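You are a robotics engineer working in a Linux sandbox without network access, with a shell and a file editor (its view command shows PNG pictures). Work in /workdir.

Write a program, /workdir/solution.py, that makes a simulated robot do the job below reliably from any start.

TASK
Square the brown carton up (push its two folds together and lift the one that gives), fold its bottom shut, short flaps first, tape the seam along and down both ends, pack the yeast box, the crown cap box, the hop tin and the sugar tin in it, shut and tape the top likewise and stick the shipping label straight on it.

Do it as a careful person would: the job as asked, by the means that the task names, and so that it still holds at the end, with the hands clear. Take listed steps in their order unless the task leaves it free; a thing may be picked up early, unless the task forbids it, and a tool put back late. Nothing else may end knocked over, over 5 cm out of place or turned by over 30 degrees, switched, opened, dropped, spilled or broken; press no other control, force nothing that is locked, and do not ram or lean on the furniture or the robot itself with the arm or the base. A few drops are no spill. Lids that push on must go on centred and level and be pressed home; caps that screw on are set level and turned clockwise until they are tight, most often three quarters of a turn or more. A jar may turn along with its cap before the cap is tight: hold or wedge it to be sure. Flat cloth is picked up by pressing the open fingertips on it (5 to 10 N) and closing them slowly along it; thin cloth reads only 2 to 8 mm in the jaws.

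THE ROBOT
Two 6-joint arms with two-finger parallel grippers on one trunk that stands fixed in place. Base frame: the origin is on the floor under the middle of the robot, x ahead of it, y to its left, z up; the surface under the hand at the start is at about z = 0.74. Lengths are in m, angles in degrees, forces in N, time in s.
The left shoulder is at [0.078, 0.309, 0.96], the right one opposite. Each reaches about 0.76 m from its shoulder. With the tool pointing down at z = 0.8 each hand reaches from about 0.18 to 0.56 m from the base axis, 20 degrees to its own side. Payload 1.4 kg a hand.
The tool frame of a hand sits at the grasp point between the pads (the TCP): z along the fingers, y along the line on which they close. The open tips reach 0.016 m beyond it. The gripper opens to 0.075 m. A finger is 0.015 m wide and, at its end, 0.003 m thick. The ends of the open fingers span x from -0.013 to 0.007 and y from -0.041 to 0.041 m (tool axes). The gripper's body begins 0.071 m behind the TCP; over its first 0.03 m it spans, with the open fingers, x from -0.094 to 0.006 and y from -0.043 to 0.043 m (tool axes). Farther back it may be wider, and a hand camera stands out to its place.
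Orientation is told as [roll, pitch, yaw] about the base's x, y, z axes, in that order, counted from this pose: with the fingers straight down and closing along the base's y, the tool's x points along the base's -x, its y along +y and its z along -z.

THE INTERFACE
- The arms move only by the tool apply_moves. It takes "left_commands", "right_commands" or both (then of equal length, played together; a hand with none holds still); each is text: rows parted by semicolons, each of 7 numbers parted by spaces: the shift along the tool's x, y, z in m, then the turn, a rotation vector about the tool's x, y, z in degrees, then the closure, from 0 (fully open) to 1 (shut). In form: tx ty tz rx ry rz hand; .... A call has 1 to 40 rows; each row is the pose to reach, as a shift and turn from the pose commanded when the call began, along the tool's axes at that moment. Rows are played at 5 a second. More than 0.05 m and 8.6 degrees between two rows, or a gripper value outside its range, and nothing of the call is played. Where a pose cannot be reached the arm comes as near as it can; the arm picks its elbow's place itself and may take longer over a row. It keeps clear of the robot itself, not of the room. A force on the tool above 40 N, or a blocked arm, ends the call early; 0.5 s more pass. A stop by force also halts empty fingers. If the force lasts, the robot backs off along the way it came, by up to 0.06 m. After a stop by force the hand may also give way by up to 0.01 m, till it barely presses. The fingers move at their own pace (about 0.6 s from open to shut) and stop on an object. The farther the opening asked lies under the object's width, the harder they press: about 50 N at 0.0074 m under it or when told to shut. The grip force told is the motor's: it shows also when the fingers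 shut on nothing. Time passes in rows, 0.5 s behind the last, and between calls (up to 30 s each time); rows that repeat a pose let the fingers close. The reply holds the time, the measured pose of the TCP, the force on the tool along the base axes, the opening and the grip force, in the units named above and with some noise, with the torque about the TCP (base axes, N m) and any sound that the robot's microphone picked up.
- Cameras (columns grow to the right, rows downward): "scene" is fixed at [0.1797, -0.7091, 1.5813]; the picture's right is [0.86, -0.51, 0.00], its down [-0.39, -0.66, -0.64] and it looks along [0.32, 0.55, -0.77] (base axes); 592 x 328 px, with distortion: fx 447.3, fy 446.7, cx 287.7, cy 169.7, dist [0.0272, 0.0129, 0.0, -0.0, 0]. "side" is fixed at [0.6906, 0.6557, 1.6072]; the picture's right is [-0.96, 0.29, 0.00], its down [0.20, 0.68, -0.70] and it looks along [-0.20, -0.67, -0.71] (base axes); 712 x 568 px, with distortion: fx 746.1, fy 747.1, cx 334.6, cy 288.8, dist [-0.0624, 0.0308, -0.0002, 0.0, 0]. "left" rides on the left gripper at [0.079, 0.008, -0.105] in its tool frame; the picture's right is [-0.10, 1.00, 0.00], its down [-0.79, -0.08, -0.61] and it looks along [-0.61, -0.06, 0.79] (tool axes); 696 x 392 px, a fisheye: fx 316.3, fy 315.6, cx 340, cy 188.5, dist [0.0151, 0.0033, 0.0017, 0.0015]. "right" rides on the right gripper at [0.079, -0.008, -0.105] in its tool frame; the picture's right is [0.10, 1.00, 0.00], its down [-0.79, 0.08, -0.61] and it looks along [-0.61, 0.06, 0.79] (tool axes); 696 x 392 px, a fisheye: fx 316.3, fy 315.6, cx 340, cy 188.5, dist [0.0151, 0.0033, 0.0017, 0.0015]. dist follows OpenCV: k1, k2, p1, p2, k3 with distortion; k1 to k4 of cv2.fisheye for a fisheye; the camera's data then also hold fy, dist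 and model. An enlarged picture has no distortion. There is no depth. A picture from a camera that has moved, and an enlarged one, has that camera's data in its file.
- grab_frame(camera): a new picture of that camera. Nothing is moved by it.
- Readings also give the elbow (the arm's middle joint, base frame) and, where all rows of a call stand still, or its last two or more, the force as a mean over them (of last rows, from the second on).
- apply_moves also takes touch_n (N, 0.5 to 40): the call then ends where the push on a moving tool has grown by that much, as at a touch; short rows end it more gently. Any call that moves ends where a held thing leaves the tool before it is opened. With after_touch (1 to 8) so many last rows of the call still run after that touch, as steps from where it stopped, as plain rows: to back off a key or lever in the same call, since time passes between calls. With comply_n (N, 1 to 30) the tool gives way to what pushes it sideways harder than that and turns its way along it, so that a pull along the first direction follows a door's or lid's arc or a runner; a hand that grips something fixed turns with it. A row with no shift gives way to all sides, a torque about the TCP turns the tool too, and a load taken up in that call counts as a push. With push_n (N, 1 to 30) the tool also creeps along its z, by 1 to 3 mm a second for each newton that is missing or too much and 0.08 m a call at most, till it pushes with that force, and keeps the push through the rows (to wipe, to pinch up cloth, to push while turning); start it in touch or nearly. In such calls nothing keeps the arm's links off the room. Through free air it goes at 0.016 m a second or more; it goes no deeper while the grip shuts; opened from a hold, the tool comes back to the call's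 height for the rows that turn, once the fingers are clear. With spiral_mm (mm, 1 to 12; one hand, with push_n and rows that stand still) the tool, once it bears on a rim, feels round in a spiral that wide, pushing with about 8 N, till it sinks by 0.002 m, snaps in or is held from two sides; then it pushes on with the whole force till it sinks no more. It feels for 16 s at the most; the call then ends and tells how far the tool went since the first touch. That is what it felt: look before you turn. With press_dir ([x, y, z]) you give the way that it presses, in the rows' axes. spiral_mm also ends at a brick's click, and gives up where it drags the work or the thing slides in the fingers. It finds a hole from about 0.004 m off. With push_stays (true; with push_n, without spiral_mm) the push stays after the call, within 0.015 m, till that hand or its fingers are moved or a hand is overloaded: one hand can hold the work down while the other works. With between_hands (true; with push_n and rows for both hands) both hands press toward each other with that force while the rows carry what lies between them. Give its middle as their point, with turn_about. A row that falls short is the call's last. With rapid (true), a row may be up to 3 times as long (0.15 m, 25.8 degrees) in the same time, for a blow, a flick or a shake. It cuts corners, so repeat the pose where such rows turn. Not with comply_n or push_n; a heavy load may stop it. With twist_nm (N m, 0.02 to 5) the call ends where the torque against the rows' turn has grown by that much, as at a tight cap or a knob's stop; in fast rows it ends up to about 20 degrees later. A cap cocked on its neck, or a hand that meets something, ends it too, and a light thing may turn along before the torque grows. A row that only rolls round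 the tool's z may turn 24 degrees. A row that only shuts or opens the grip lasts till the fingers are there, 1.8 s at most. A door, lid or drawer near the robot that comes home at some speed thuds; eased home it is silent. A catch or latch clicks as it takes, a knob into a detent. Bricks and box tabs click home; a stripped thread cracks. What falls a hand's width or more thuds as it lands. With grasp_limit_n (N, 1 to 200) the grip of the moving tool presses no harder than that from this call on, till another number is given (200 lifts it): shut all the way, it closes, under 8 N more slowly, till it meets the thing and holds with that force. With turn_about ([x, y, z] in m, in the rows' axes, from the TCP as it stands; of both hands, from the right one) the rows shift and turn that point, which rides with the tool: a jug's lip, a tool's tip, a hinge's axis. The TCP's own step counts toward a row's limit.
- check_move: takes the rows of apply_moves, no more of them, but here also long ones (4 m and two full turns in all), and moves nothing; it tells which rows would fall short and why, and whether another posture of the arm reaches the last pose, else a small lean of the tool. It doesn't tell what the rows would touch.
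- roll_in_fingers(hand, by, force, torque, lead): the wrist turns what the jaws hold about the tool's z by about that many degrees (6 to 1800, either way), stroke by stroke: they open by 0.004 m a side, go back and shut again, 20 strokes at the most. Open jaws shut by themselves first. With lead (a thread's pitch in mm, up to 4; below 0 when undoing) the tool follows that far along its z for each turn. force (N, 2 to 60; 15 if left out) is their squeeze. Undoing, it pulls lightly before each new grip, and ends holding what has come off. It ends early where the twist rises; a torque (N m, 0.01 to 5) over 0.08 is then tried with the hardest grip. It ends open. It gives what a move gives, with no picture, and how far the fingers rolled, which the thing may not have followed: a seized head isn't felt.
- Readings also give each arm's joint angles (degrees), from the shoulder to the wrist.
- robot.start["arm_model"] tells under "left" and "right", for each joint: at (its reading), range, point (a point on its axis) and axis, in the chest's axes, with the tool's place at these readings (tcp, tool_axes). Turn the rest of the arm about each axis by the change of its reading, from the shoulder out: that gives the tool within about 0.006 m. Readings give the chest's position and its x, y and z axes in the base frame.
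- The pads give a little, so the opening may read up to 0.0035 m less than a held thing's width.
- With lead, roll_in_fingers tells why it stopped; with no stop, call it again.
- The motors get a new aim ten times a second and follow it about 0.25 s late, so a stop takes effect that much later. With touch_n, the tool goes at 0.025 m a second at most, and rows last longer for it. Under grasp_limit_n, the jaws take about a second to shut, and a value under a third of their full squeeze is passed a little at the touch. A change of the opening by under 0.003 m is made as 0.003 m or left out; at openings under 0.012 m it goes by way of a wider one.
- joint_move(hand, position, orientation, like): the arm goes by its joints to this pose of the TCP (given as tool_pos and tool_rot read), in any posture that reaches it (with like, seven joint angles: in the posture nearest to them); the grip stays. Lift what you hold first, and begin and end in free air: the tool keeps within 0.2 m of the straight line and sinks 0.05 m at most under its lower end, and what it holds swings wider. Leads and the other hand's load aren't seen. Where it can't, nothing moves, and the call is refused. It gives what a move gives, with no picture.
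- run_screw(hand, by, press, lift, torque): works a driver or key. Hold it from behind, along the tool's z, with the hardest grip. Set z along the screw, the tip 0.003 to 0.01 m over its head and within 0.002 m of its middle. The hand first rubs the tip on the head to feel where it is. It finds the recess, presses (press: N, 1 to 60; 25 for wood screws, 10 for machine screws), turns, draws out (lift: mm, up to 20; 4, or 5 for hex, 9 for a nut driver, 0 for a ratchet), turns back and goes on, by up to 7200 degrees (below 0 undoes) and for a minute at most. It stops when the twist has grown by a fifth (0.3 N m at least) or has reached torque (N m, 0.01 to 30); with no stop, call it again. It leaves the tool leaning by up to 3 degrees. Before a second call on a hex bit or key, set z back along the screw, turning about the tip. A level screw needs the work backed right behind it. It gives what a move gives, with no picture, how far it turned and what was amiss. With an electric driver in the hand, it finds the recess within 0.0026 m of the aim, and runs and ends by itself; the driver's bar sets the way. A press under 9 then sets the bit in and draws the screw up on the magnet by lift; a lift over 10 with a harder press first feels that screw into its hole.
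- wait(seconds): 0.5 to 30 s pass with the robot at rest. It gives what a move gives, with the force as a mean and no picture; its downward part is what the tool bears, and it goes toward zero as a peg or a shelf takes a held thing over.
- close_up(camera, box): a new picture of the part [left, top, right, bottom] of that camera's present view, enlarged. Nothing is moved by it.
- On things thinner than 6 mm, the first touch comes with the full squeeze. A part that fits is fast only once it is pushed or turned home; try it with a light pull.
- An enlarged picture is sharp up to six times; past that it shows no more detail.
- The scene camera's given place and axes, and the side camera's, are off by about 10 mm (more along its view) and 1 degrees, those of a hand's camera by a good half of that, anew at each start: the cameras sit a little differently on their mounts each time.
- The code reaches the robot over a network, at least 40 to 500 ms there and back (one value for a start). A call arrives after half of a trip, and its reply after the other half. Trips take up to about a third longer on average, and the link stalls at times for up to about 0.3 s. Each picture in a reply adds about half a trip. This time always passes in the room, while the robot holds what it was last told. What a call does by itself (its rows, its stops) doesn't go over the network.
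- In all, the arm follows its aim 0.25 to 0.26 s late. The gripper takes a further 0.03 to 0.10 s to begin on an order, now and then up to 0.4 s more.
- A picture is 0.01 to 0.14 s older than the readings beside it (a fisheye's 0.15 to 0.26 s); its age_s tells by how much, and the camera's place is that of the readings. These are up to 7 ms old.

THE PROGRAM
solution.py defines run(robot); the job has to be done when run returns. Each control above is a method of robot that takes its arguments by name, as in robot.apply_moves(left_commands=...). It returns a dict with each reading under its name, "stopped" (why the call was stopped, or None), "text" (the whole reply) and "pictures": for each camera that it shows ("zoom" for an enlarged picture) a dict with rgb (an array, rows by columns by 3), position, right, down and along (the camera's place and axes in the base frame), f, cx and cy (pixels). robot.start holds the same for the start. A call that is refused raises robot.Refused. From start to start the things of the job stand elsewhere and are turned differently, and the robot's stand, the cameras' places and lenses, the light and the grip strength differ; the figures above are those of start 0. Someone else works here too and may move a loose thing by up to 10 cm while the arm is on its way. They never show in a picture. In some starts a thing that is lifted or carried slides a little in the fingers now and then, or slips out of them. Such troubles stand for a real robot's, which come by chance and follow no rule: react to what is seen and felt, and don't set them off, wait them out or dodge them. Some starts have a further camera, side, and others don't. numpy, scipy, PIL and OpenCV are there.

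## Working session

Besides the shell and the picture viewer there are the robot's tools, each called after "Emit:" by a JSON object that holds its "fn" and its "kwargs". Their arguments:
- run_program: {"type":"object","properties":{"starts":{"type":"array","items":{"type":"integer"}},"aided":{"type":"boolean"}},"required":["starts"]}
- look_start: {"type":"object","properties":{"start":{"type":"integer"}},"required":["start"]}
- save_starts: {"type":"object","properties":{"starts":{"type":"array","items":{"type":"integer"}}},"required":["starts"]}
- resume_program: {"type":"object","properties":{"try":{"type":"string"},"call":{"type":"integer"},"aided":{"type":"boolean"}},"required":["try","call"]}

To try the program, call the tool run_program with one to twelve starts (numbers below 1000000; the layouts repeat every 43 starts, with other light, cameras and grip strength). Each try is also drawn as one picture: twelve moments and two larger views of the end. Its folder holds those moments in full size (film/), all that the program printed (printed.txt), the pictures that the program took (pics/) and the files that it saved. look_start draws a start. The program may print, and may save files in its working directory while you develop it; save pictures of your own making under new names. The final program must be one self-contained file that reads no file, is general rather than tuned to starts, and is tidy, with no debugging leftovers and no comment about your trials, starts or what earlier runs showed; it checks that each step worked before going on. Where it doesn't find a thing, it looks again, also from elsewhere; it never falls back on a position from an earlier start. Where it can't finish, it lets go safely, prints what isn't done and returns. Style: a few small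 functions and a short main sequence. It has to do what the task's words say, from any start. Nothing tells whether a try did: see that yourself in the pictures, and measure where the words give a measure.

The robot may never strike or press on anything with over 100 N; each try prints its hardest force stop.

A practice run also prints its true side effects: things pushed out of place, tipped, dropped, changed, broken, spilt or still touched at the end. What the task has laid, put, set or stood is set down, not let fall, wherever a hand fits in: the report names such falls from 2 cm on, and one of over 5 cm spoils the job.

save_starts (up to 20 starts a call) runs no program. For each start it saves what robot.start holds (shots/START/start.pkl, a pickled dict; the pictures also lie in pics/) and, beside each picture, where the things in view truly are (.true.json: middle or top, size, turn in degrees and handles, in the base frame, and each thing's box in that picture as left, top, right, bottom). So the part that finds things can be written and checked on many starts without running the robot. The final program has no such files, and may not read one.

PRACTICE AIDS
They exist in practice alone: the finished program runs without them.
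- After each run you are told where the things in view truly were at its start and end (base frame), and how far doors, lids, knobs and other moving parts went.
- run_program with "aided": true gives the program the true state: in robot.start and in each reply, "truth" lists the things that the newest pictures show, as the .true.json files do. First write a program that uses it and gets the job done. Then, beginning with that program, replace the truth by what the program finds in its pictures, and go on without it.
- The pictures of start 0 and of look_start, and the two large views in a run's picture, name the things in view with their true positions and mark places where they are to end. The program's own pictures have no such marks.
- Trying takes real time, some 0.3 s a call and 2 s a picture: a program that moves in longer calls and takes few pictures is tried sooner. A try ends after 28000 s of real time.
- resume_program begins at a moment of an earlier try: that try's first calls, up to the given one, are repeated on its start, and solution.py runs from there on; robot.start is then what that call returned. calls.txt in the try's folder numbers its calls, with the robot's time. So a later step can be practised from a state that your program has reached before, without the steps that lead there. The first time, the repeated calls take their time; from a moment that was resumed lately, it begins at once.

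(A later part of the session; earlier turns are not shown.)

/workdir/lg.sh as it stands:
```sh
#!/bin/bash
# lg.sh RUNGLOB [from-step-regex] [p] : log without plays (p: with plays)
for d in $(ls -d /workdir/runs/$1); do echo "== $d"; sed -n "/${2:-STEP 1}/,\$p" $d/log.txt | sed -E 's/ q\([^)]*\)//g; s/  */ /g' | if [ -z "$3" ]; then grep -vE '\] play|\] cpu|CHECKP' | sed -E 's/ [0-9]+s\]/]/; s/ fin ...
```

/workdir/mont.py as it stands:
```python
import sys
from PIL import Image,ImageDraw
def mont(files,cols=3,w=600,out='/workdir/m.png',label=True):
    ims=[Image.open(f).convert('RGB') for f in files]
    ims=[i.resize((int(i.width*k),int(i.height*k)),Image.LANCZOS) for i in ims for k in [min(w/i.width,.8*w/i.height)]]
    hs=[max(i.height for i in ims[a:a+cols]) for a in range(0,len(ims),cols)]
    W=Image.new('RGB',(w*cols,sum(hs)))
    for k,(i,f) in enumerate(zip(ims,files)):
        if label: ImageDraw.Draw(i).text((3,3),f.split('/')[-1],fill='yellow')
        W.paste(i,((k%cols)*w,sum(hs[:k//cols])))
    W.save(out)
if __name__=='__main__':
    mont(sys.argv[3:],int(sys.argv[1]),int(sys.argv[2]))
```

```bash
cd /workdir; cat src/h_pack.py src/y_main.py src/z_dev.py; cat ed.py; cat off.py; cat dall.sh; cat dry.py
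```

```text
'## Packing'
def pack_one(job,good):
    """Lower a good into its slot between the standing flaps."""
    arm,carton=job.left,job.inspect();grip=take(job,good,UPRIGHT_GRIP);y,floor=SLOTS[good.name];height=grip[2,3]
    def at(x,y,z,pitch=0): return carton.frame@shift(x,y,z+height)@ry(pitch)@rz(180)@DOWN
    way=[at(-.015,0,.215,10),at(-.008,0,.17,5),at(0,y/2,.1),at(0,y,floor+.045)]
    job.go({arm:[raised(arm.aim,.07),at(.24,.02,.215,15),way[0]]},hold=1);job.go({arm:way[1:]},speed=.12,hold=1)
    need(arm.gap>.03,f'the {good.name} slipped');job.go({arm:at(0,y,floor+.001)},speed=.06,hold=2);job.loose.remove(good)
    job.go({arm:(None,1-(2*good.half[1]+.012)/.075)},hold=2,grasp_limit_n=200);job.go({arm:way[::-1]},speed=.15,hold=1);snap('packed','left')
def pack(job):
    for good in job.goods:
        if good in job.loose: pack_one(job,good)

'## The label'
def pinching(frame,yaw,x,z):
    """The pose of a hand that pinches the label's free end, which it bends up, at that place of the frame."""
    return frame@tip((x,0,z),ry(28)@rz(yaw)@ry(-90)@rz(90)@DOWN)
def lay_label(job,place):
    """Peel the label off by its free end, and let it down on its place, far end first."""
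    arm,label=job.right,job.label;clutter=job.clutter(label)
    def comfort(yaw):
        poses=[pinching(label.frame,yaw,x,Label.HEIGHT+z) for x,z in((-.04,0),(-.1,.05))]
        room=min(distance(move(M,HAND_POINTS),clutter) for M in poses)
        return min(10,arm.ease(*poses,pinching(place,yaw,-.04,0),pinching(place,yaw,-.09,.07)),400*room-10)-abs(yaw-5)/8
    yaw=max(range(-30,41,10),key=comfort);log('label',yaw,comfort(yaw))
    def at_feeder(x,z): return pinching(label.frame,yaw,x,Label.HEIGHT+z)
    def at_carton(x,z): return pinching(place,yaw,x,z)
    job.go({job.left:mirrored(job.left,.33,.42,1.,0,-20,0)});job.hover(label,lambda:{arm:(at_feeder(-.1,.05),.55)},'right')
    job.go({arm:[at_feeder(-.075,.003),at_feeder(-.04,.003)]},speed=.06,hold=1);job.go({arm:(at_feeder(-.0385,.008),.88)},hold=2);snap('pinch',at=label.frame[:3,3]+(0,0,.07),rad=.12);log('gap',job.grip(arm))
    job.go({arm:[at_feeder(-.06,.016),at_feeder(-.1,.06)]},speed=.04)
    job.go({arm:[placed(at_feeder(-.12,.14)[:3,3],between(arm.aim,at_carton(0,0),.3)),at_carton(-.02,.1),at_carton(-.02,.08)]},hold=1);snap('hanging','right')
    job.go({arm:[at_carton(*point) for point in((-.02,.05),(-.03,.035),(-.038,.012),(-.038,-.005))]},speed=.04,hold=2)
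    job.go({arm:[at_carton(-.038,.012),(at_carton(-.038,.016),.85)]},speed=.04,hold=3)
    job.go({arm:[at_carton(-.07,.025),at_carton(-.09,.07)]},speed=.04);job.go({arm:[raised(arm.aim,.06),mirrored(arm,*WATCH)]});snap('laid')
def stick_label(job):
    """Lay the label beside the tape, along the seam, and press it down."""
    arm,carton=job.left,job.inspect();place=carton.frame@shift(0,-.042,carton.height)@rz(180);lay_label(job,place)
    def press(x,z,force=0): return arm.loaded(place@tip((x,0,z),leaning(-8,15,0)),(0,0,-force))
    job.go({arm:(press(.035,.06),1)})
    for x in(.035,0,-.04):
        job.go({arm:[press(x,.02),press(x,0),press(x,0,8)]},speed=.07,hold=2);job.go({arm:[press(x,0),press(x,.02)]},speed=.1)
    job.go({arm:press(-.04,.08)});job.inspect()
'## The job'
STEPS=(('looking round',survey),('making room',clear_bench),('squaring the carton up',square_up),
    ('opening the long bottom flaps out',splay_long_flaps),('folding the short bottom flaps',fold_short_flaps),('folding the long bottom flaps',fold_long_flaps),('taping the bottom',tape_seam),
    ('turning the carton over',turn_over),('opening the long top flaps out',splay_long_flaps),('packing',pack),
    ('folding the short top flaps',fold_short_flaps),('folding the long top flaps',fold_long_flaps),('taping the top',tape_seam),
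    ('putting the tape gun back',return_gun),('sticking the label on',stick_label))
def let_go(job):
    """Set down whatever the hands hold, and stand them aside."""
    if job.gun.grip is not None and job.right.gap>.012: lay_gun(job,job.gun.frame)
    job.gun.grip=None
    for arm in job.arms:
        if arm.closure==1 and arm.gap>.02: job.go({arm:raised(arm.aim,TABLE+.01-arm.aim[2,3])},touch_n=10)
    job.go({arm:[(arm.pose,min(arm.closure,max(0,.8-arm.gap/.075))),None] for arm in job.arms},speed=.1,hold=1,grasp_limit_n=200)
    job.go({arm:[M,raised(M,max(.02,1.04-M[2,3]))] for arm in job.arms for M in [raised(arm.aim@shift(z=-.03),.02)]},speed=.12)
    for arm in job.arms: job.jump(arm,mirrored(arm,*WATCH))
def recover(job):
    let_go(job)
    if job.gun_home is not None: find_all(job,look_round(job,OVERLOOK))
def attempt(job,step,tries=None):
    tries=int(TRIES)
    """Do a step; after trouble, let go, look round and begin it again."""
    for again in range(tries):
        try:
            if again: recover(job)
            step(job);return True
        except(Trouble,job.robot.Refused) as trouble: log('TROUBLE',trouble);snap('trouble')
    return False
def give_up(job,todo): pass
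# ---------------- development harness (not part of the final program)
import pickle,base64,zlib,time,traceback
from PIL import Image
np.set_printoptions(precision=3,suppress=True,linewidth=250)
class Dev: gauge=None;agree=[];t=0;n=0;k=0;truth={};job=None;step='';file=open('log.txt','a');dry=False
def log(*a): Dev.file.write('[%d %.0fs] '%(Dev.n,Dev.t)+' '.join(str(x) for x in a)+'\n');Dev.file.flush()
def mm(v): return '('+' '.join('%d'%round(x*1000) for x in v)+')'
class Spy:
    def __init__(s,robot): s.robot=robot;s.start=robot.start;s.Refused=robot.Refused
    def __getattr__(s,name):
        def call(**kw):
            r=getattr(s.robot,name)(**kw);Dev.n+=1;Dev.t=r.get('time_s',Dev.t);Dev.last=r
            for t in r.get('truth',[]): Dev.truth[t['name']]=dict(t,n=Dev.n)
            return r
        return call
def true_of(name,key='centre'):
    t=Dev.truth.get(name);return t and t.get(key)
def flaps(r): return ' '.join('%s%.0f'%(''.join(w[0] for w in t['name'].split()[2:]),t['now']) for t in sorted(r.get('truth',[]),key=lambda t:t['name']) if 'now' in t and(abs(t['now'])>1.5))
def snap(tag='',cam='side',at=None,rad=.25):
    "debug picture"
    if Dev.dry or not SNAPS: return
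    if cam not in Dev.cams: cam='scene'
    if at is None and cam=='side': at=(.42,0,.85);rad=.36
    if at is None: r=Dev.job.robot.grab_frame(camera=cam)
    else:
        p=Dev.cams[cam];d=np.asarray(at)-p['position'];z=d@p['along'];H,W=p['shape'][:2]
        u=p['cx']+p['f']*(d@p['right'])/z;v=p['cy']+p['f']*(d@p['down'])/z;k=p['f']*rad/z
        r=Dev.job.robot.close_up(camera=cam,box=[int(x) for x in(max(0,u-k),max(0,v-k*.7),min(W,u+k),min(H,v+k*.7))])
    Dev.k+=1;n='s%03d_%s_%s'%(Dev.n,Dev.step,tag);Image.fromarray(list(r['pictures'].values())[0]['rgb']).save(n+'.jpg',quality=88);log('   snap',n,flaps(r))
_play=Body.play
def play(self,tracks,**o):
    try: _play(self,tracks,**o)
    finally:
        r=Dev.last;ex=[l for l in r['text'].split('\n') if not re.match(r'(time_s|stops so far|left_|right_|chest|(left|right) joints allow|truth|$)',l)]
        log('  play',len(next(iter(tracks.values()))),o or '',*['%s %s e%s %.0fdeg F%s g%.1f q%s'%(a.name[0].upper(),mm(a.pose[:3,3]),mm(a.reading[:3,3]-a.sent[:3,3]),apart(a.reading,a.sent)[1],mm(np.array(r.get(a.name+'_mean force',r[a.name+'_contact_force']))/1000),a.gap*1000,mm(a.q/DEG/1000)) for a in tracks],*ex)
Body.play=play
_View=View.__init__
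def view_init(s,picture,pose,arm=None,q=None):
    _View(s,picture,pose,arm,q);s.picture=picture
    if Dev.job and not Dev.dry:
        s.n=Dev.n;n='v%03d_%s'%(Dev.n,arm.name if arm else 'scene');Image.fromarray(picture['rgb']).save(n+'.png',compress_level=1)
        pickle.dump(dict(p={k:v for k,v in picture.items() if k!='rgb'},pose=pose,q=s.q,arm=arm and arm.name,step=Dev.step,truth=Dev.last.get('truth'),tools=[a.pose for a in Dev.job.arms]),open(n+'.pkl','wb'))
View.__init__=view_init
def freeze(job):
    import io
    f=io.BytesIO();P=pickle.Pickler(f);names={id(v):k for k,v in globals().items() if isinstance(v,type) or k in('FLAT','BOTTOM_UP','TOP_DOWN','ON_END','UPRIGHT')};names[id(job.robot)]='robot'
    P.persistent_id=lambda o:names.get(id(o)) if names.get(id(o)) in('robot','FLAT','BOTTOM_UP','TOP_DOWN','ON_END','UPRIGHT','Job','Arm','Carton','Good','Gun','Label','Table') else None
    P.dump(job);return f.getvalue()
def thaw(data,robot=None):
    import io
    U=pickle.Unpickler(io.BytesIO(data));U.persistent_load=lambda k:robot if k=='robot' else globals()[k];return U.load()
def checkpoint(index,name):
    job=Dev.job;job.wait(.5);pickle.dump((index,freeze(job),Dev.n,Dev.cams,Dev.gauge),open('ck_%s.pkl'%name,'wb'));log('CHECKPOINT',name,Dev.n)
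def truly(thing):
    "true values of a thing, from the pictures of the last few calls"
    T={k:t for k,t in Dev.truth.items() if t['n']>Dev.n-(30 if Dev.step=='survey' else 3)}
    def true(name,off=(0,0,0),a=0):
        t=T.get(name)
        return t and np.r_[move(spot(*t['centre'][:2],t['yaw']+a),off)[:2],t['yaw']+a]
    if isinstance(thing,Gun): return true('red tape gun',(.141,-.046,0))
    if isinstance(thing,Label): return true('shipping label',a=90)
    if isinstance(thing,Good): return true(thing.name)
    if thing.stance is FLAT: return true('brown carton',(0,-.085,0),90)
    a,b=T.get('brown carton'),T.get('brown carton back wall')
    if a and b: return np.r_[np.add(a['centre'],b['centre'])[:2]/2,a['yaw']]
_find=Thing.find;_fit=fit
def fit(*a,**k): r=_fit(*a,**k);Dev.agree.append(round(float(r[2]),2));return r
def find(thing,views,table=None):
    Dev.agree=[];was=None if thing.values is None else thing.values.copy();ok=_find(thing,views,table);t=truly(thing)
    if ok and t is not None and Dev.gauge is None: Dev.gauge=thing.values[:2]-t[:2]
    log('  find',thing.name,Dev.agree[:1] if ok and len(Dev.agree)>1 else Dev.agree,'%.2f'%ok,ok and '%s %s'%(mm(thing.values[:2]),mm(thing.values[2:]/1000)),'moved',ok and was is not None and mm(thing.values[:2]-was[:2]),'ERR' if ok and t is not None else '',*([mm(thing.values[:2]-t[:2]-Dev.gauge),'%.0f'%wrap(thing.values[2]-t[2],180)] if ok and t is not None else []),
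        flaps({'truth':[t for t in Dev.truth.values() if t['n']>Dev.n-3]}) if isinstance(thing,Carton) and thing.stance is not FLAT else '')
    for v in views:
        if hasattr(v,'n') and len(views)<4: pickle.dump((thing.name,was,thing.values,getattr(thing,'stance',None),getattr(thing,'other_flaps',None)),open('f%03d.pkl'%Dev.n,'wb'))
    return ok
Thing.find=find
def run(robot):
    robot=Spy(robot);first=0
    if STATE:
        first,d,Dev.n,Dev.cams,Dev.gauge=pickle.loads(zlib.decompress(base64.b64decode(STATE)));job=thaw(d,robot)
    else: job=Job(robot);Dev.cams={k:dict({a:b for a,b in p.items() if a!='rgb'},shape=p['rgb'].shape) for k,p in robot.start['pictures'].items()}
    Dev.job=job;globals().get('PATCH',lambda job:0)(job)
    try:
        for i,(what,step) in enumerate(STEPS):
            if i<first: continue
            Dev.step=step.__name__;Dev.i=i;log('STEP',i,Dev.step);t=time.process_time();ok=attempt(job,step);log('cpu %.0f'%(time.process_time()-t))
            if not ok: log('GAVE UP',Dev.step);snap('gaveup');give_up(job,[w for w,_ in STEPS[i:]]);return
            if i==0: log('table',np.array(job.table))
            checkpoint(i+1,'%02d_%s'%(i,Dev.step));snap('end')
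            if i==STOP: break
        log('DONE')
    except Exception:
        log('CRASH',traceback.format_exc())
        if Dev.dry: raise
import glob
def sub(a,b,n=1):
    "replace in whichever source file holds it"
    fs=[f for f in sorted(glob.glob('/workdir/src/*.py'))+['/workdir/stubs.py','/workdir/dry.py'] if a in open(f).read()];assert fs,('missing',a[:70]);assert len(fs)==1 or n==0,(fs,a[:70])
    for f in fs:
        s=open(f).read();assert n==0 or s.count(a)==n,(s.count(a),a[:70]);open(f,'w').write(s.replace(a,b))
def redef(name,text):
    "replace a top-level function"
    import re
    for f in sorted(glob.glob('/workdir/src/[a-y]_*.py')):
        s=open(f).read();m=re.search(r'^def %s\(.*\n(?:(?: .*)?\n)*?(?=\S|\Z|\n\S)'%name,s,re.M)
        if m: open(f,'w').write(s[:m.start()]+text.lstrip('\n')+s[m.end():]);return
    raise KeyError(name)
"""offline helpers: from off import *"""
import pickle,os,glob,sys
os.makedirs('/tmp/dry',exist_ok=True);os.chdir('/tmp/dry')
import subprocess
exec(''.join(open(f).read()+'\n' for f in sorted(glob.glob('/workdir/src/[a-z]_*.py')))+'STATE=None;STOP=None;SNAPS=0\n',globals())
from PIL import Image,ImageDraw
def rd(p): return sorted(glob.glob('/workdir/runs/'+p))[-1]
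def load_job(run,name='00'):
    return thaw(pickle.load(open(sorted(glob.glob(rd(run)+'/ck_%s*.pkl'%name))[-1],'rb'))[1])
def load_views(run,job,lo=0,hi=9999,step=None):
    V=[]
    for f in sorted(glob.glob(rd(run)+'/v*.pkl'),key=lambda f:int(f.split('/v')[-1].split('_')[0])):
        n=int(f.split('/v')[-1].split('_')[0])
        if not lo<=n<=hi: continue
        d=pickle.load(open(f,'rb'))
        if step and d['step']!=step: continue
        p=dict(d['p'],rgb=np.array(Image.open(f[:-3]+'png')));arm=d['arm'] and getattr(job,d['arm'])
        v=View(p,arm.camera(d['q']) if arm else job.scene,arm,d['q']);v.n=n;v.truth={t['name']:t for t in d['truth'] or []};v.tools=d['tools'];v.extra=d;V.append(v)
    return V
def draw(view,shapes=(),crop=None,size=400,ink=None,edges=None,points=None):
    rgb=view.picture['rgb'] if ink is None else np.uint8(np.repeat(view.ink(ink)[...,None],3,2)*200+view.picture['rgb']*.2)
    H,W=rgb.shape[:2];box=(0,0,W,H)
    if crop is not None:
        c=view.project(np.array(crop[0]));r=view.focal[0]*crop[1]/np.linalg.norm(crop[0]-view.pose[:3,3]);box=(c[0]-r,c[1]-r*.75,c[0]+r,c[1]+r*.75)
    k=size/(box[2]-box[0]);im=Image.fromarray(rgb).transform((size,int((box[3]-box[1])*k)),Image.EXTENT,box,Image.BICUBIC);D=ImageDraw.Draw(im)
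    px=lambda p:(p+.5-box[:2])*k
    for shape,col in zip(shapes,('lime','magenta','cyan','yellow')):
        for pose,half in zip(*shape):
            for a,i,j in np.ndindex(3,2,2):
                P=move(pose,(np.roll((0.,2*i-1,2*j-1),a)+np.outer(np.linspace(-1,1,8),np.eye(3)[a]))*half)
                if (move(inv(view.pose),P)[:,2]>0).all(): D.line([tuple(p) for p in px(view.project(P))],fill=col)
    for p in(edges.pixels if edges else [] if points is None else view.project(points)): x,y=px(p);D.ellipse((x-1,y-1,x+1,y+1),fill='red')
    D.text((2,2),'%s %s'%(getattr(view,'n',''),view.arm.name if view.arm else 'scene'),fill='yellow');return im
def sheet(ims,cols,out='/workdir/m.png'):
    w=max(i.width for i in ims);h=max(i.height for i in ims);S=Image.new('RGB',(w*cols,h*-(-len(ims)//cols)))
    for k,i in enumerate(ims): S.paste(i,(k%cols*w,k//cols*h))
    S.save(out)
#!/bin/bash
# dall.sh [regex of kinds to show] [starts]
cd /workdir; S=${2:-$(seq -s, 0 42)}
A=$(echo $S | tr , '\n' | awk 'NR%2' | paste -sd,); B=$(echo $S | tr , '\n' | awk '!(NR%2)' | paste -sd,)
(python3 dry.py $A > /tmp/d0 & python3 dry.py $B > /tmp/d1; wait)
cat /tmp/d0 /tmp/d1 | python3 -c "
import sys,re,collections
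K=collections.defaultdict(list)
for l in sys.stdin:
    m=re.match(r'start (\d+): \d+ calls \d+ s (.*)',l)
    if not m: print(l[:300]);continue
    for w in filter(None,m[2].split('| ')):
        k,v=w.strip().rsplit(' ',1)
        try: K[k].append((float(v),int(m[1])))
        except ValueError: K[w[:150]].append((0,int(m[1])))
for k in sorted(K,key=lambda k:(int(re.match(r'\d+',k)[0]),k)):
    if re.search(sys.argv[1],k): print(k,'n=%d'%len(K[k]),*['%d:%d'%(s,v) for v,s in sorted(K[k])[:6]])
" "${1:-.}"
"""kinematic dry run of solution.py: python3 dry.py START[,START..|all] [v] [look]"""
import sys,pickle,os,re,numpy as np
sys.path.insert(0,'/workdir/dev')
import tr
LI,SX,SF,SM,BEAM=pickle.load(open('/workdir/dev/spheres.pkl','rb'))
os.makedirs('/tmp/dry',exist_ok=True);os.chdir('/tmp/dry')
SRC=compile(open('/workdir/solution.py').read(),'/workdir/solution.py','exec')
ALL=pickle.load(open('/workdir/layouts.pkl','rb'))
def one(start):
    open('log.txt','w').close();N={'__name__':'sol'};exec(SRC,N);Dev=N['Dev'];Dev.dry=True
    chain,solve,inv,shift,turn,DEG,unit,spot,move,apart=(N[k] for k in 'chain solve inv shift turn DEG unit spot move apart'.split())
    st=pickle.load(open(f'/workdir/shots/{start}/start.pkl','rb'));W=ALL[start];out={}
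    def warn(kind,value,*more):
        k=('%d%s'%(Dev.i,Dev.step[:6]),kind)
        if k not in out or value<out[k][0]: out[k]=(value,'#%d'%(Dev.n+1),*more)
    def spheres(side,q,c):
        M,P,A=chain(side,q);F=[];T=lambda p,R:np.r_[np.c_[R,p],[[0,0,0,1]]]
        for i in(1,2):
            x=unit(P[i+1]-P[i]);F.append(T(P[i],np.c_[x,A[1],np.cross(x,A[1])]))
        F+=[T(P[4],np.c_[A[4],A[1],np.cross(A[4],A[1])]),T(P[5],np.c_[A[4],np.cross(A[5],A[4]),A[5]]),M]
        F=np.array(F)[LI];x=SX[:,:3]+(1-c)*SF[:,None]*(0,.0375,0)
        return np.einsum('nij,nj->ni',F[:,:3,:3],x)+F[:,:3,3]
    class Fake:
        class Refused(Exception): pass
        start=st;t=0
        def __init__(s): s.m={n:[N['Arm'](n,k,st).reading,0] for n,k in(('left',1),('right',-1))}
        def reply(s):
            r=dict(text='',stopped=None,time_s=s.t)
            for n,(M,g) in s.m.items():
                q=solve(1 if n=='left' else -1,M)
                r.update({n+'_tool_pos':M[:3,3],n+'_tool_rot':N['Rotation'].from_matrix((M@N['DOWN'])[:3,:3]).as_euler('xyz',degrees=True),n+'_joint angles':np.insert(q/DEG,2,0),n+'_contact_force':[0,0,0],n+'_finger_gap':max(.003,.075*(1-g))})
            return r
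        def apply_moves(s,**kw):
            Q={};TR={n:[s.m[n][0]] for n in s.m}
            for n,side in(('left',1),('right',-1)):
                c,g=s.m[n];Q[n]=[spheres(side,solve(side,c),g)];was=c
                for x in kw.get(n+'_commands','').split(';'):
                    if not x: continue
                    x=np.array(x.split(),float);M=c@shift(*x[:3])@turn(x[3:6]*DEG);q=solve(side,M);d=apart(was,M);was=M
                    if d[0]>.05 or d[1]>8.6: warn(n+' ROW TOO LONG',-1,d)
                    e=np.minimum(q-N['LIMITS'][:,0],N['LIMITS'][:,1]-q)/DEG
                    if e.min()<0: warn(n+' limit',round(e.min()),'j%d'%(e.argmin()+1))
                    if apart(chain(side,q)[0],M)[0]>.002: warn(n+' TOO FAR',-1)
                    Q[n].append(spheres(side,q,x[6]));TR[n].append(M);s.m[n]=[M,x[6]]
            rows=max(map(len,Q.values()))-1
            for i in range(1,rows+1):
                P={n:Q[n][min(i,len(Q[n])-1)] for n in Q}
                g=np.linalg.norm(P['left'][:,None]-P['right'][None],axis=2)-SX[:,3][:,None]-SX[:,3]-SM
                if g.min()<.015: warn('arms',round(g.min()*1000),i,tuple(map(int,np.unravel_index(g.argmin(),g.shape))))
                for n,a in P.items():
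                    if len(Q[n])==1: continue
                    bb=(np.linalg.norm(np.maximum(np.c_[a[:,0]-.173,a[:,2]-.852],0),axis=1)-SX[:,3])[3:];b=bb.min();t=(a[:,2]-SX[:,3]-.74)[:20].min()
                    if b<.01: warn(n+' beam',round(b*1000),i,int(bb.argmin())+3,a[bb.argmin()+3].round(3))
                    if t<.008: warn(n+' table',round(t*1000),i)
                    for name,(poses,half) in N['obstacles'](Dev.job,W).items():
                        d=np.abs(np.einsum('nmi,mij->nmj',a[:,None]-poses[:,:3,3],poses[:,:3,:3]))-half
                        d=(np.linalg.norm(np.maximum(d,0),axis=2)+np.minimum(d.max(2),0)-SX[:,3:4])[SF==0]
                        if d.min()<.002: warn(n+' '+name,round(d.min()*1000),i,tuple(map(int,np.unravel_index(d.argmin(),d.shape))))
                if Dev.job.gun.grip is not None:
                    G=Dev.job.right.true(solve(-1,TR['right'][min(i,len(TR['right'])-1)]))@inv(Dev.job.gun.grip);pts=move(G,[(-.104+.053*np.cos(a),.056+.053*np.sin(a),z) for a in np.arange(0,6.3,.5) for z in(-.024,.024)]+[(-.294,.029,0),(-.25,.029,0)])
                    for name,shape in N['obstacles'](Dev.job,W).items():
                        d=N['distance'](pts,shape)
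                        if d<.01: warn('gun-'+name,round(d*1000),i)
                    g=(np.linalg.norm(P['left'][:,None]-pts[None],axis=2)-SX[:,3:4]).min()
                    if g<.01: warn('gun-left',round(g*1000),i)
            s.t+=rows/5+.7;return s.reply()
        def wait(s,seconds): s.t+=seconds;return s.reply()
        def joint_move(s,hand,position,orientation,like=None):
            s.m[hand][0]=shift(*position)@turn(N['Rotation'].from_euler('xyz',orientation,degrees=True).as_rotvec())@N['DOWN'];s.t+=2;return s.reply()
        def grab_frame(s,camera): s.t+=.4;return dict(text='',pictures={camera:st['pictures'][camera]})
    joints=N['Arm'].joints;order=N['Arm'].order
    def checked(arm,M):
        d=apart(arm.true(joints(arm,M)),M)
        if d[0]>.002 or d[1]>3: warn(arm.name+' clamp',-round(d[1]),'%dmm'%(d[0]*1000),M[:3,3].round(2),(joints(arm,M)/DEG).round().astype(int))
        return order(arm,M)
    N['Arm'].order=checked
    exec(open('/workdir/stubs.py').read(),dict(N=N,W=W,warn=warn,np=np,LOOK='look' in sys.argv))
    f=Fake()
    try: N['run'](f)
    except Exception as e:
        if 'v' in sys.argv: raise
        warn('CRASH',repr(e))
    print('start %d: %d calls %.0f s'%(start,Dev.n,f.t),'' if 'v' in sys.argv else '| '.join('%s %s %s'%(*k,v[0]) for k,v in out.items()))
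    if 'v' in sys.argv:
        for k,v in out.items(): print('  ',*k,*v)
if __name__=='__main__':
    import warnings;warnings.simplefilter('ignore')
    for s in range(43) if sys.argv[1]=='all' else map(int,sys.argv[1].split(',')): one(s)
```

```bash
cd /workdir; ./lg.sh 069_start63 'STEP 12' p | cut -c1-230 | head -90
```

```text
== /workdir/runs/069_start63
[391 672s] STEP 12 tape_seam
[394 672s] find carton [0.87] 0.87 (420 20) (162 86 55 99 76 110) moved (0 0) ERR (1 0) -1 btf53 bw92 fbf90 ftf53 lbf90 ltf95 lw88 rtf95
[395 675s] play 9 L (340 45 916) e(1 0 3) 0deg F(0 0 1) g71.1
[396 679s] play 18 L (324 55 853) e(40 -40 55) 14deg F(-3 2 24) g40.9
[398 679s] find carton [0.64] 0.64 (414 18) (164 88 90 99 92 110) moved (-6 -1) ERR (-4 -2) 1 bbf90 btf90 bw92 fbf90 ftf90 lbf90 ltf95 lw88 rtf95
[399 687s] play 29 R (371 -437 858) e(1 1 3) 1deg F(0 0 0) g59.6
[400 687s] find tape gun [0.71] 0.71 (523 -326) (45) moved (1 -3) ERR (0 -2) -1 
[401 689s] play 7 R (370 -440 768) e(0 -1 3) 0deg F(1 -1 0) g59.6
[402 691s] play 3 {'grasp_limit_n': 200} R (369 -440 767) e(0 0 2) 0deg F(-2 1 1) g21.9
[403 691s] snap s403_tape_seam_gripped bbf90 btf90 bw92 fbf90 ftf90 lbf90 ltf95 lw88
[404 693s] play 9 R (370 -439 863) e(-10 -4 -16) 4deg F(0 0 -5) g21.9
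[405 702s] play 40 R (466 -156 1052) e(-13 -4 -28) 8deg F(-8 -1 -7) g21.9
[406 704s] play 10 R (577 -26 995) e(-9 -4 -32) 7deg F(0 0 -5) g21.9
[407 704s] snap s407_tape_seam_far bbf90 btf90 bw92 fbf90 ftf90 lbf90 ltf95 lw88
[408 704s] snap s408_tape_seam_far bbf90 btf90 bw92 fbf90 ftf90 lbf90 ltf95 lw88
[409 706s] play 5 R (556 -23 993) e(3 -10 -33) 6deg F(5 0 -4) g21.9
[409 706s] roller (-140 4 -43) []
[410 709s] play 9 R (557 -17 991) e(56 -24 2) 18deg F(5 -2 -4) g21.9
[410 709s] roller (-132 0 -44) []
[411 711s] play 6 R (559 -18 1021) e(57 -24 -15) 17deg F(6 -2 -6) g21.9
[411 711s] roller (-131 3 -14) []
[411 711s] TROUBLE the tape did not stick to the far end
[412 711s] snap s412_tape_seam_trouble bbf90 btf90 bw92 fbf90 ftf90 lbf90 ltf95 lw88
[413 717s] play 29 R (385 -439 803) e(6 -2 6) 2deg F(-1 1 1) g21.9 heard: rip, snap
[414 719s] play 6 R (385 -440 778) e(16 0 13) 5deg F(0 0 2) g21.9
[415 721s] play 6 R (371 -438 864) e(1 2 -1) 1deg F(0 0 -2) g59.8
[416 721s] find tape gun [0.02, 0.78, 0.75, 0.17, 0.65, 0.12, 0.01] 0.00 0 moved 0 
[419 721s] find tape gun [0.17, 0.15, 0.16, 0.19, 0.16, 0.05, 0.12] 0.00 0 moved 0 
[419 721s] TROUBLE the tape gun was not found again
[420 721s] snap s420_tape_seam_trouble bbf90 btf90 bw92 fbf90 ftf90 lbf90 ltf95 lw88
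[421 724s] play 6 {'grasp_limit_n': 200} L (319 56 859) e(6 0 9) 2deg F(-1 1 5) g55.7 R (370 -438 864) e(-1 0 0) 0deg F(0 0 -1) g74.7
[422 727s] play 9 L (299 63 1040) e(-1 2 0) 0deg F(0 3 -2) g55.9 R (364 -444 1040) e(-1 0 0) 0deg F(-1 1 -3) g74.7
[425 733s] play 11 L (271 299 1021) e(2 -1 2) 1deg F(0 0 1) g74.7 R (271 -299 1020) e(0 1 0) 1deg F(-1 0 0) g74.7
[428 734s] play 4 L (380 358 1001) e(1 -2 2) 1deg F(-2 0 -1) g74.7 R (377 -359 1000) e(-3 2 0) 0deg F(0 0 -1) g74.7
[431 737s] play 7 L (361 241 1057) e(1 1 -3) 0deg F(-1 1 -3) g74.7 R (361 -241 1058) e(1 -1 -3) 1deg F(4 -1 3) g74.7
[434 739s] play 7 L (292 260 1071) e(2 0 1) 0deg F(1 -1 1) g74.7 R (292 -260 1070) e(2 0 0) 0deg F(2 0 4) g74.7
[437 739s] find carton [0.68] 0.68 (390 -1) (148 88 70 99 96 114) moved (-23 -19) ERR (-1 1) -1 btf54 bw92 ftf54 lbf90 ltf95 lw88 rtf95 rw88
[437 739s] find tape gun [0.87] 0.87 (547 -326) (45) moved (25 0) ERR (1 -2) -1 
[437 739s] find label [0.93] 0.93 (712 -361) (36) moved (-1 0) ERR (2 0) -1 
[440 739s] find carton [0.72] 0.72 (392 0) (146 87 65 99 105 116) moved (1 0) ERR (0 1) -3 btf54 bw92 ftf54 lbf90 ltf95 lw88 rtf95 rw88
[441 746s] play 8 L (322 47 916) e(1 0 2) 0deg F(0 0 1) g70.8
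[442 751s] play 18 L (303 61 851) e(40 -42 53) 14deg F(-2 2 24) g41.6
[444 751s] find carton [0.6] 0.60 (385 -1) (149 88 90 99 89 115) moved (-7 -1) ERR (-4 -1) 0 bbf90 btf90 bw92 fbf90 ftf90 lbf90 ltf95 lw88 rtf95
[445 759s] play 29 R (394 -438 857) e(0 1 2) 0deg F(0 0 1) g59.8
[446 759s] find tape gun [0.75] 0.75 (545 -325) (46) moved (-2 1) ERR (-1 -1) -0 
[447 761s] play 7 R (393 -438 766) e(1 1 2) 0deg F(0 1 0) g59.8
[448 762s] play 3 {'grasp_limit_n': 200} R (393 -438 766) e(1 1 2) 0deg F(0 0 1) g21.9
[449 762s] snap s449_tape_seam_gripped bbf90 btf90 bw92 fbf90 ftf90 lbf90 ltf95 lw88
[450 765s] play 9 R (400 -438 845) e(0 0 0) 0deg F(1 0 0) g0.0 stopped in row 7 (right hand): the held thing left the tool; the commanded pose is now the measured one
[450 765s] TROUBLE stopped in row 7 (right hand): the held thing left the tool; the commanded pose is now the measured one
[451 765s] snap s451_tape_seam_trouble bbf90 btf88 bw92 fbf90 ftf86 lbf90 ltf95 lw88
[451 765s] cpu 8
[451 765s] GAVE UP tape_seam
[452 765s] snap s452_tape_seam_gaveup bbf90 btf88 bw92 fbf90 ftf86 lbf90 ltf95 lw88
```

```bash
cd /workdir/runs/069_start63; ls *.jpg | tail -22; python3 /workdir/mont.py 3 420 s403* s407* s408* s412* s420* s451*; cd /workdir; ./lg.sh 069_start63 'STEP 6' p | cut -c1-200 | sed -n 1,40p | grep -A14 gripped
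```

```text
s236_tape_seam_end.jpg
s246_turn_over_flip.jpg
s273_turn_over_end.jpg
s285_splay_long_flaps_fold.jpg
s288_splay_long_flaps_end.jpg
s302_pack_packed.jpg
s316_pack_packed.jpg
s330_pack_packed.jpg
s344_pack_packed.jpg
s346_pack_end.jpg
s361_fold_short_flaps_fold.jpg
s364_fold_short_flaps_end.jpg
s384_fold_long_flaps_fold.jpg
s391_fold_long_flaps_end.jpg
s403_tape_seam_gripped.jpg
s407_tape_seam_far.jpg
s408_tape_seam_far.jpg
s412_tape_seam_trouble.jpg
s420_tape_seam_trouble.jpg
s449_tape_seam_gripped.jpg
s451_tape_seam_trouble.jpg
s452_tape_seam_gaveup.jpg
[183 312s] snap s183_tape_seam_gripped bbf53 lbf96 lw88
[184 314s] play 10 R (444 -468 860) e(-20 6 -25) 6deg F(-1 1 -6) g21.9
[185 316s] play 8 R (355 -436 785) e(-12 -3 -8) 3deg F(0 0 -4) g21.9
[186 318s] play 6 R (357 -435 766) e(1 -2 3) 1deg F(-2 0 2) g21.9
[187 320s] play 6 R (354 -434 860) e(-1 0 -3) 0deg F(0 -1 -1) g59.8
[188 320s] find tape gun [0.7] 0.70 (509 -323) (45) moved (-1 -3) ERR (-1 2) 0 
[189 323s] play 8 L (292 259 1071) e(2 -1 1) 0deg F(1 0 0) g75.0 R (290 -260 1069) e(1 -1 -1) 0deg F(2 -3 -1) g74.7
[192 323s] find carton [0.75] 0.75 (427 23) (161 91 53 96 55 97) moved (0 0) ERR (2 -1) -3 bbf53 bw92 fbf53 lbf96 lw88 rbf96
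[193 326s] play 9 L (348 50 1000) e(0 -1 3) 0deg F(3 -2 3) g71.1
[194 330s] play 18 L (332 58 936) e(36 -35 62) 15deg F(-2 1 22) g41.9
[196 330s] find carton [0.56] 0.56 (418 24) (162 93 86 96 92 96) moved (-9 1) ERR (-3 -1) -2 bbf90 bw92 fbf90 lbf96 lw88 rbf95
[197 338s] play 29 R (356 -435 857) e(0 1 2) 0deg F(1 0 0) g59.8
[198 338s] find tape gun [0.65] 0.65 (508 -325) (45) moved (-1 -2) ERR (-2 -1) -0 
[199 340s] play 7 R (355 -438 766) e(0 -1 2) 0deg F(0 0 1) g59.8
[200 342s] play 3 {'grasp_limit_n': 200} R (354 -437 765) e(-1 0 0) 0deg F(0 0 0) g21.9
[201 342s] snap s201_tape_seam_gripped bbf90 bw92 fbf90 lbf96 lw88 rbf95
[202 344s] play 9 R (354 -436 862) e(-10 -3 -15) 4deg F(0 0 -5) g21.9
[203 353s] play 40 R (467 -155 1134) e(-10 -3 -28) 7deg F(-9 2 -11) g21.9
[204 355s] play 9 R (582 -24 1062) e(-3 -3 -48) 9deg F(2 0 -4) g21.9
[205 355s] snap s205_tape_seam_far bbf90 bw92 fbf90 lbf96 lw88 rbf95 rw88
[206 355s] snap s206_tape_seam_far bbf90 bw92 fbf90 lbf96 lw88 rbf95 rw88
[207 357s] play 5 R (560 -21 1073) e(7 -10 -36) 6deg F(4 0 -4) g21.9
[207 357s] roller (-139 5 -45) []
[208 360s] play 9 R (559 -16 1075) e(56 -26 -4) 17deg F(7 -2 -3) g21.9 heard: rip
[208 360s] roller (-131 1 -43) ['rip']
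[209 362s] play 6 R (560 -17 1112) e(57 -26 -15) 17deg F(5 -3 -6) g21.9 heard: rip
[209 362s] roller (-130 4 -6) ['rip']
[210 365s] play 13 R (511 0 1137) e(-1 -1 -18) 4deg F(3 0 1) g21.9
[210 365s] roller (-105 -7 18) []
[211 368s] play 13 R (475 11 1134) e(11 0 33) 8deg F(4 0 5) g21.9 heard: rip, rip
```

View /workdir/m.png

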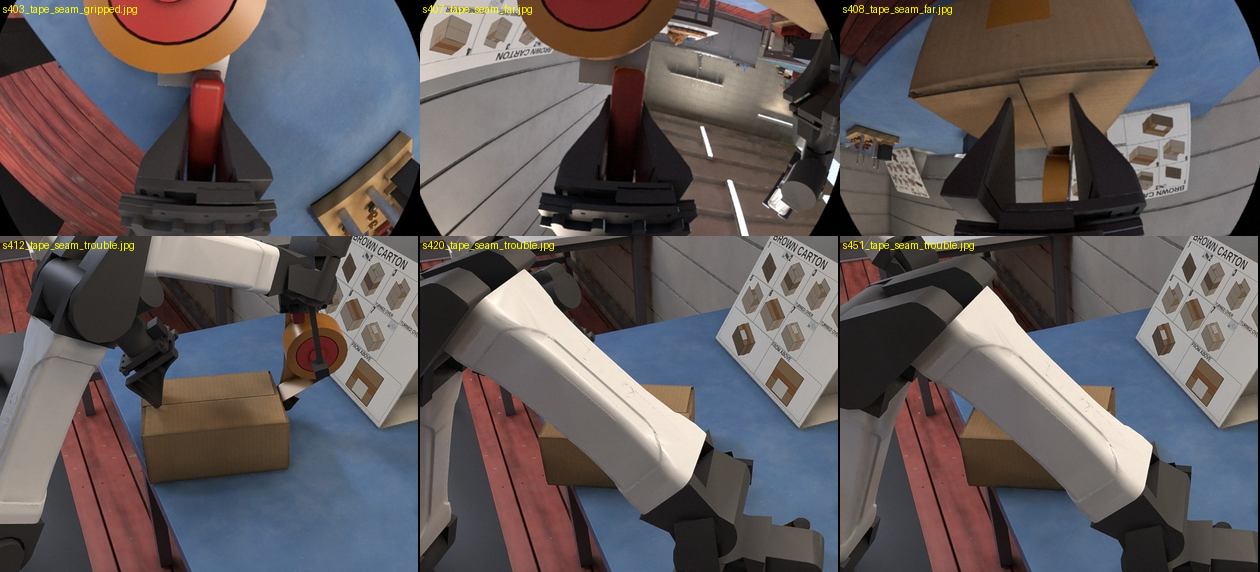

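```bash
cd /workdir; ./lg.sh 069_start85 'STEP 12' p | cut -c1-200 | head -48; ./lg.sh 069_start43 'STEP 1' p | grep -B4 -A3 TROUBLE | cut -c1-200; ls runs/069_start85 | grep -v '^[vfs][0-9]'
```

```text
== /workdir/runs/069_start85
[403 700s] STEP 12 tape_seam
[406 700s] find carton [0.78] 0.78 (408 28) (163 87 57 101 60 105) moved (0 0) ERR (3 4) 0 btf53 bw92 fbf90 ftf53 lbf90 ltf95 lw88 rtf95
[407 703s] play 9 L (329 52 914) e(2 0 0) 0deg F(1 -1 2) g71.1
[408 707s] play 17 L (316 63 853) e(42 -37 47) 13deg F(-3 2 24) g41.6
[410 707s] find carton [0.66] 0.66 (401 29) (163 90 90 101 91 105) moved (-7 2) ERR (-2 6) 0 bbf90 btf90 bw92 fbf90 ftf90 lbf90 ltf95 lw88 rtf95
[411 715s] play 29 R (377 -515 856) e(1 1 1) 1deg F(1 -2 1) g60.0
[412 715s] find tape gun [0.8] 0.64 (528 -410) (44) moved (-4 -3) ERR (-3 0) 0 
[413 718s] play 7 R (375 -521 766) e(2 -1 2) 0deg F(2 -2 1) g60.0
[414 719s] play 3 {'grasp_limit_n': 200} R (375 -520 765) e(2 0 0) 0deg F(-1 2 0) g21.9
[415 719s] snap s415_tape_seam_gripped bbf90 btf90 bw92 fbf90 ftf90 lbf90 ltf95 lw88
[416 722s] play 9 R (375 -519 862) e(-8 -3 -17) 3deg F(0 0 -6) g21.9
[417 731s] play 40 R (459 -149 1052) e(-13 -3 -29) 8deg F(-8 0 -7) g21.9
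[418 733s] play 10 R (565 -19 994) e(-8 -6 -34) 7deg F(-2 0 -3) g21.9
[419 733s] snap s419_tape_seam_far bbf90 btf90 bw92 fbf90 ftf90 lbf90 ltf95 lw88
[420 733s] snap s420_tape_seam_far bbf90 btf90 bw92 fbf90 ftf90 lbf90 ltf95 lw88
[421 735s] play 5 R (544 -12 995) e(4 -10 -33) 6deg F(4 0 -4) g21.9
[421 735s] roller (-144 1 -41) []
[422 738s] play 9 R (546 -8 994) e(53 -22 6) 18deg F(6 -2 -3) g21.9 heard: rip
[422 738s] roller (-135 -2 -41) ['rip']
[423 740s] play 6 R (548 -8 1023) e(55 -22 -12) 17deg F(7 -1 -6) g21.9 heard: rip
[423 740s] roller (-135 0 -12) ['rip']
[424 743s] play 13 R (498 6 1053) e(-2 -2 -21) 5deg F(6 2 0) g21.9 heard: rip
[424 743s] roller (-111 -8 17) ['rip']
[425 746s] play 12 R (456 17 1049) e(14 3 34) 8deg F(5 1 5) g21.9 heard: rip
[425 746s] roller (-58 0 13) ['rip']
[426 746s] snap s426_tape_seam_top bbf90 btf90 bw92 fbf90 ftf90 lbf90 ltf95 lw88
[427 748s] play 7 L (310 72 871) e(3 0 -2) 0deg F(1 -2 -2) g41.4
[428 750s] play 4 L (370 137 890) e(1 2 -1) 0deg F(-5 1 -1) g0.0
[429 752s] play 9 L (420 103 856) e(15 -15 37) 6deg F(1 1 14) g0.0
[430 758s] play 26 R (175 100 1004) e(7 2 26) 5deg F(1 -1 3) g21.9 heard: snap
[430 758s] roller (113 0 13) ['snap']
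[430 758s] TROUBLE the tape did not stick to the seam
[431 758s] snap s431_tape_seam_trouble btf90 fbf90 ftf90 lbf90 ltf95 lw88 rtf95 rw88
[432 767s] play 39 R (379 -522 793) e(-4 -5 -6) 2deg F(0 0 -1) g21.9 heard: rip, snap
[433 768s] play 6 R (384 -521 775) e(11 -1 11) 4deg F(0 -1 0) g21.9
[434 770s] play 6 R (374 -518 861) e(1 2 -4) 1deg F(0 0 0) g59.8
[435 770s] find tape gun [0.79] 0.46 (529 -425) (44) moved (1 -15) ERR (-13 -9) 1 
[436 772s] play 5 {'grasp_limit_n': 200} L (420 97 860) e(-1 -5 5) 2deg F(-3 1 1) g15.0 R (373 -518 860) e(0 0 -1) 0deg F(0 -1 1) g74.7
[437 775s] play 9 L (420 111 1039) e(1 -1 -1) 0deg F(-8 3 -6) g15.0 R (367 -524 1037) e(-1 0 -3) 1deg F(0 3 -3) g74.7
[440 781s] play 11 L (270 298 1020) e(1 -2 0) 1deg F(0 0 0) g74.5 R (271 -300 1020) e(1 1 0) 1deg F(-4 2 -5) g74.7
[443 783s] play 4 L (378 357 1000) e(-1 -3 0) 1deg F(-6 0 -4) g74.5 R (379 -357 1000) e(-2 4 0) 0deg F(-2 1 -1) g74.7
[446 786s] play 7 L (361 241 1056) e(1 1 -3) 1deg F(0 0 0) g74.5 R (359 -240 1056) e(-1 0 -5) 1deg F(0 0 0) g74.7
[449 788s] play 7 L (292 260 1071) e(2 0 1) 1deg F(-1 0 0) g74.5 R (292 -258 1073) e(1 1 2) 0deg F(3 -1 4) g74.7
[452 788s] find carton [0.82] 0.82 (405 25) (163 86 86 101 89 106) moved (4 -4) ERR (-1 2) -1 btf90 bw92 fbf90 ftf90 lbf90 ltf95 lw88 rtf95
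[452 788s] find tape gun [0.89] 0.89 (545 -416) (43) moved (16 9) ERR (3 0) -0 
[452 788s] find label [0.89] 0.89 (693 -415) (21) moved (-4 0) ERR (3 1) -0 
[455 788s] find carton [0.79] 0.79 (407 27) (164 86 88 101 88 106) moved (2 2) ERR (1 4) -0 btf90 bw92 fbf90 ftf90 lbf90 ltf95 lw88 rtf95
[188 358s] play 3 {'grasp_limit_n': 200} R (347 -622 766) e(2 -1 4) 0deg F(-1 1 1) g21.7
[189 358s] snap s189_tape_seam_gripped bbf53 lbf96 lw88
[190 361s] play 9 R (346 -622 860) e(-12 6 -21) 4deg F(0 0 -4) g21.7
[191 364s] play 8 R (386 -541 800) e(0 0 0) 0deg F(0 -1 2) g0.0 stopped in row 8 (right hand): the held thing left the tool; the commanded pose is now the measured one
[191 364s] TROUBLE stopped in row 8 (right hand): the held thing left the tool; the commanded pose is now the measured one
[192 364s] snap s192_tape_seam_trouble bbf53 bw92 fbf53 lbf96 lw88
[193 366s] play 3 {'grasp_limit_n': 200} L (292 259 1071) e(0 0 0) 0deg F(0 0 0) g74.9 R (386 -541 800) e(0 -1 0) 0deg F(0 -1 1) g15.0
[194 369s] play 12 L (279 272 1133) e(1 0 -1) 0deg F(1 2 1) g74.9 R (376 -547 1040) e(0 1 1) 1deg F(5 -7 5) g15.0
calls.txt
ck_00_survey.pkl
ck_01_clear_bench.pkl
ck_02_square_up.pkl
ck_03_splay_long_flaps.pkl
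ck_04_fold_short_flaps.pkl
ck_05_fold_long_flaps.pkl
ck_06_tape_seam.pkl
ck_07_turn_over.pkl
ck_08_splay_long_flaps.pkl
ck_09_pack.pkl
ck_10_fold_short_flaps.pkl
ck_11_fold_long_flaps.pkl
film
film.png
log.txt
pics
printed.txt
solution.py
```

```bash
cd /workdir/runs; python3 /workdir/mont.py 4 348 069_start63/s201* 069_start63/s205* 069_start63/s403* 069_start63/s407* $(for s in 85 43 71; do ls 069_start$s/*gripped* | tail -n+2 | while read f; do n=$(basename $f | cut -c2-4); echo $f; ls 069_start$s/s$(printf %03d $((10#$n+4)))*far* 2>/dev/null; done; done)
```

```text
(no output)
```

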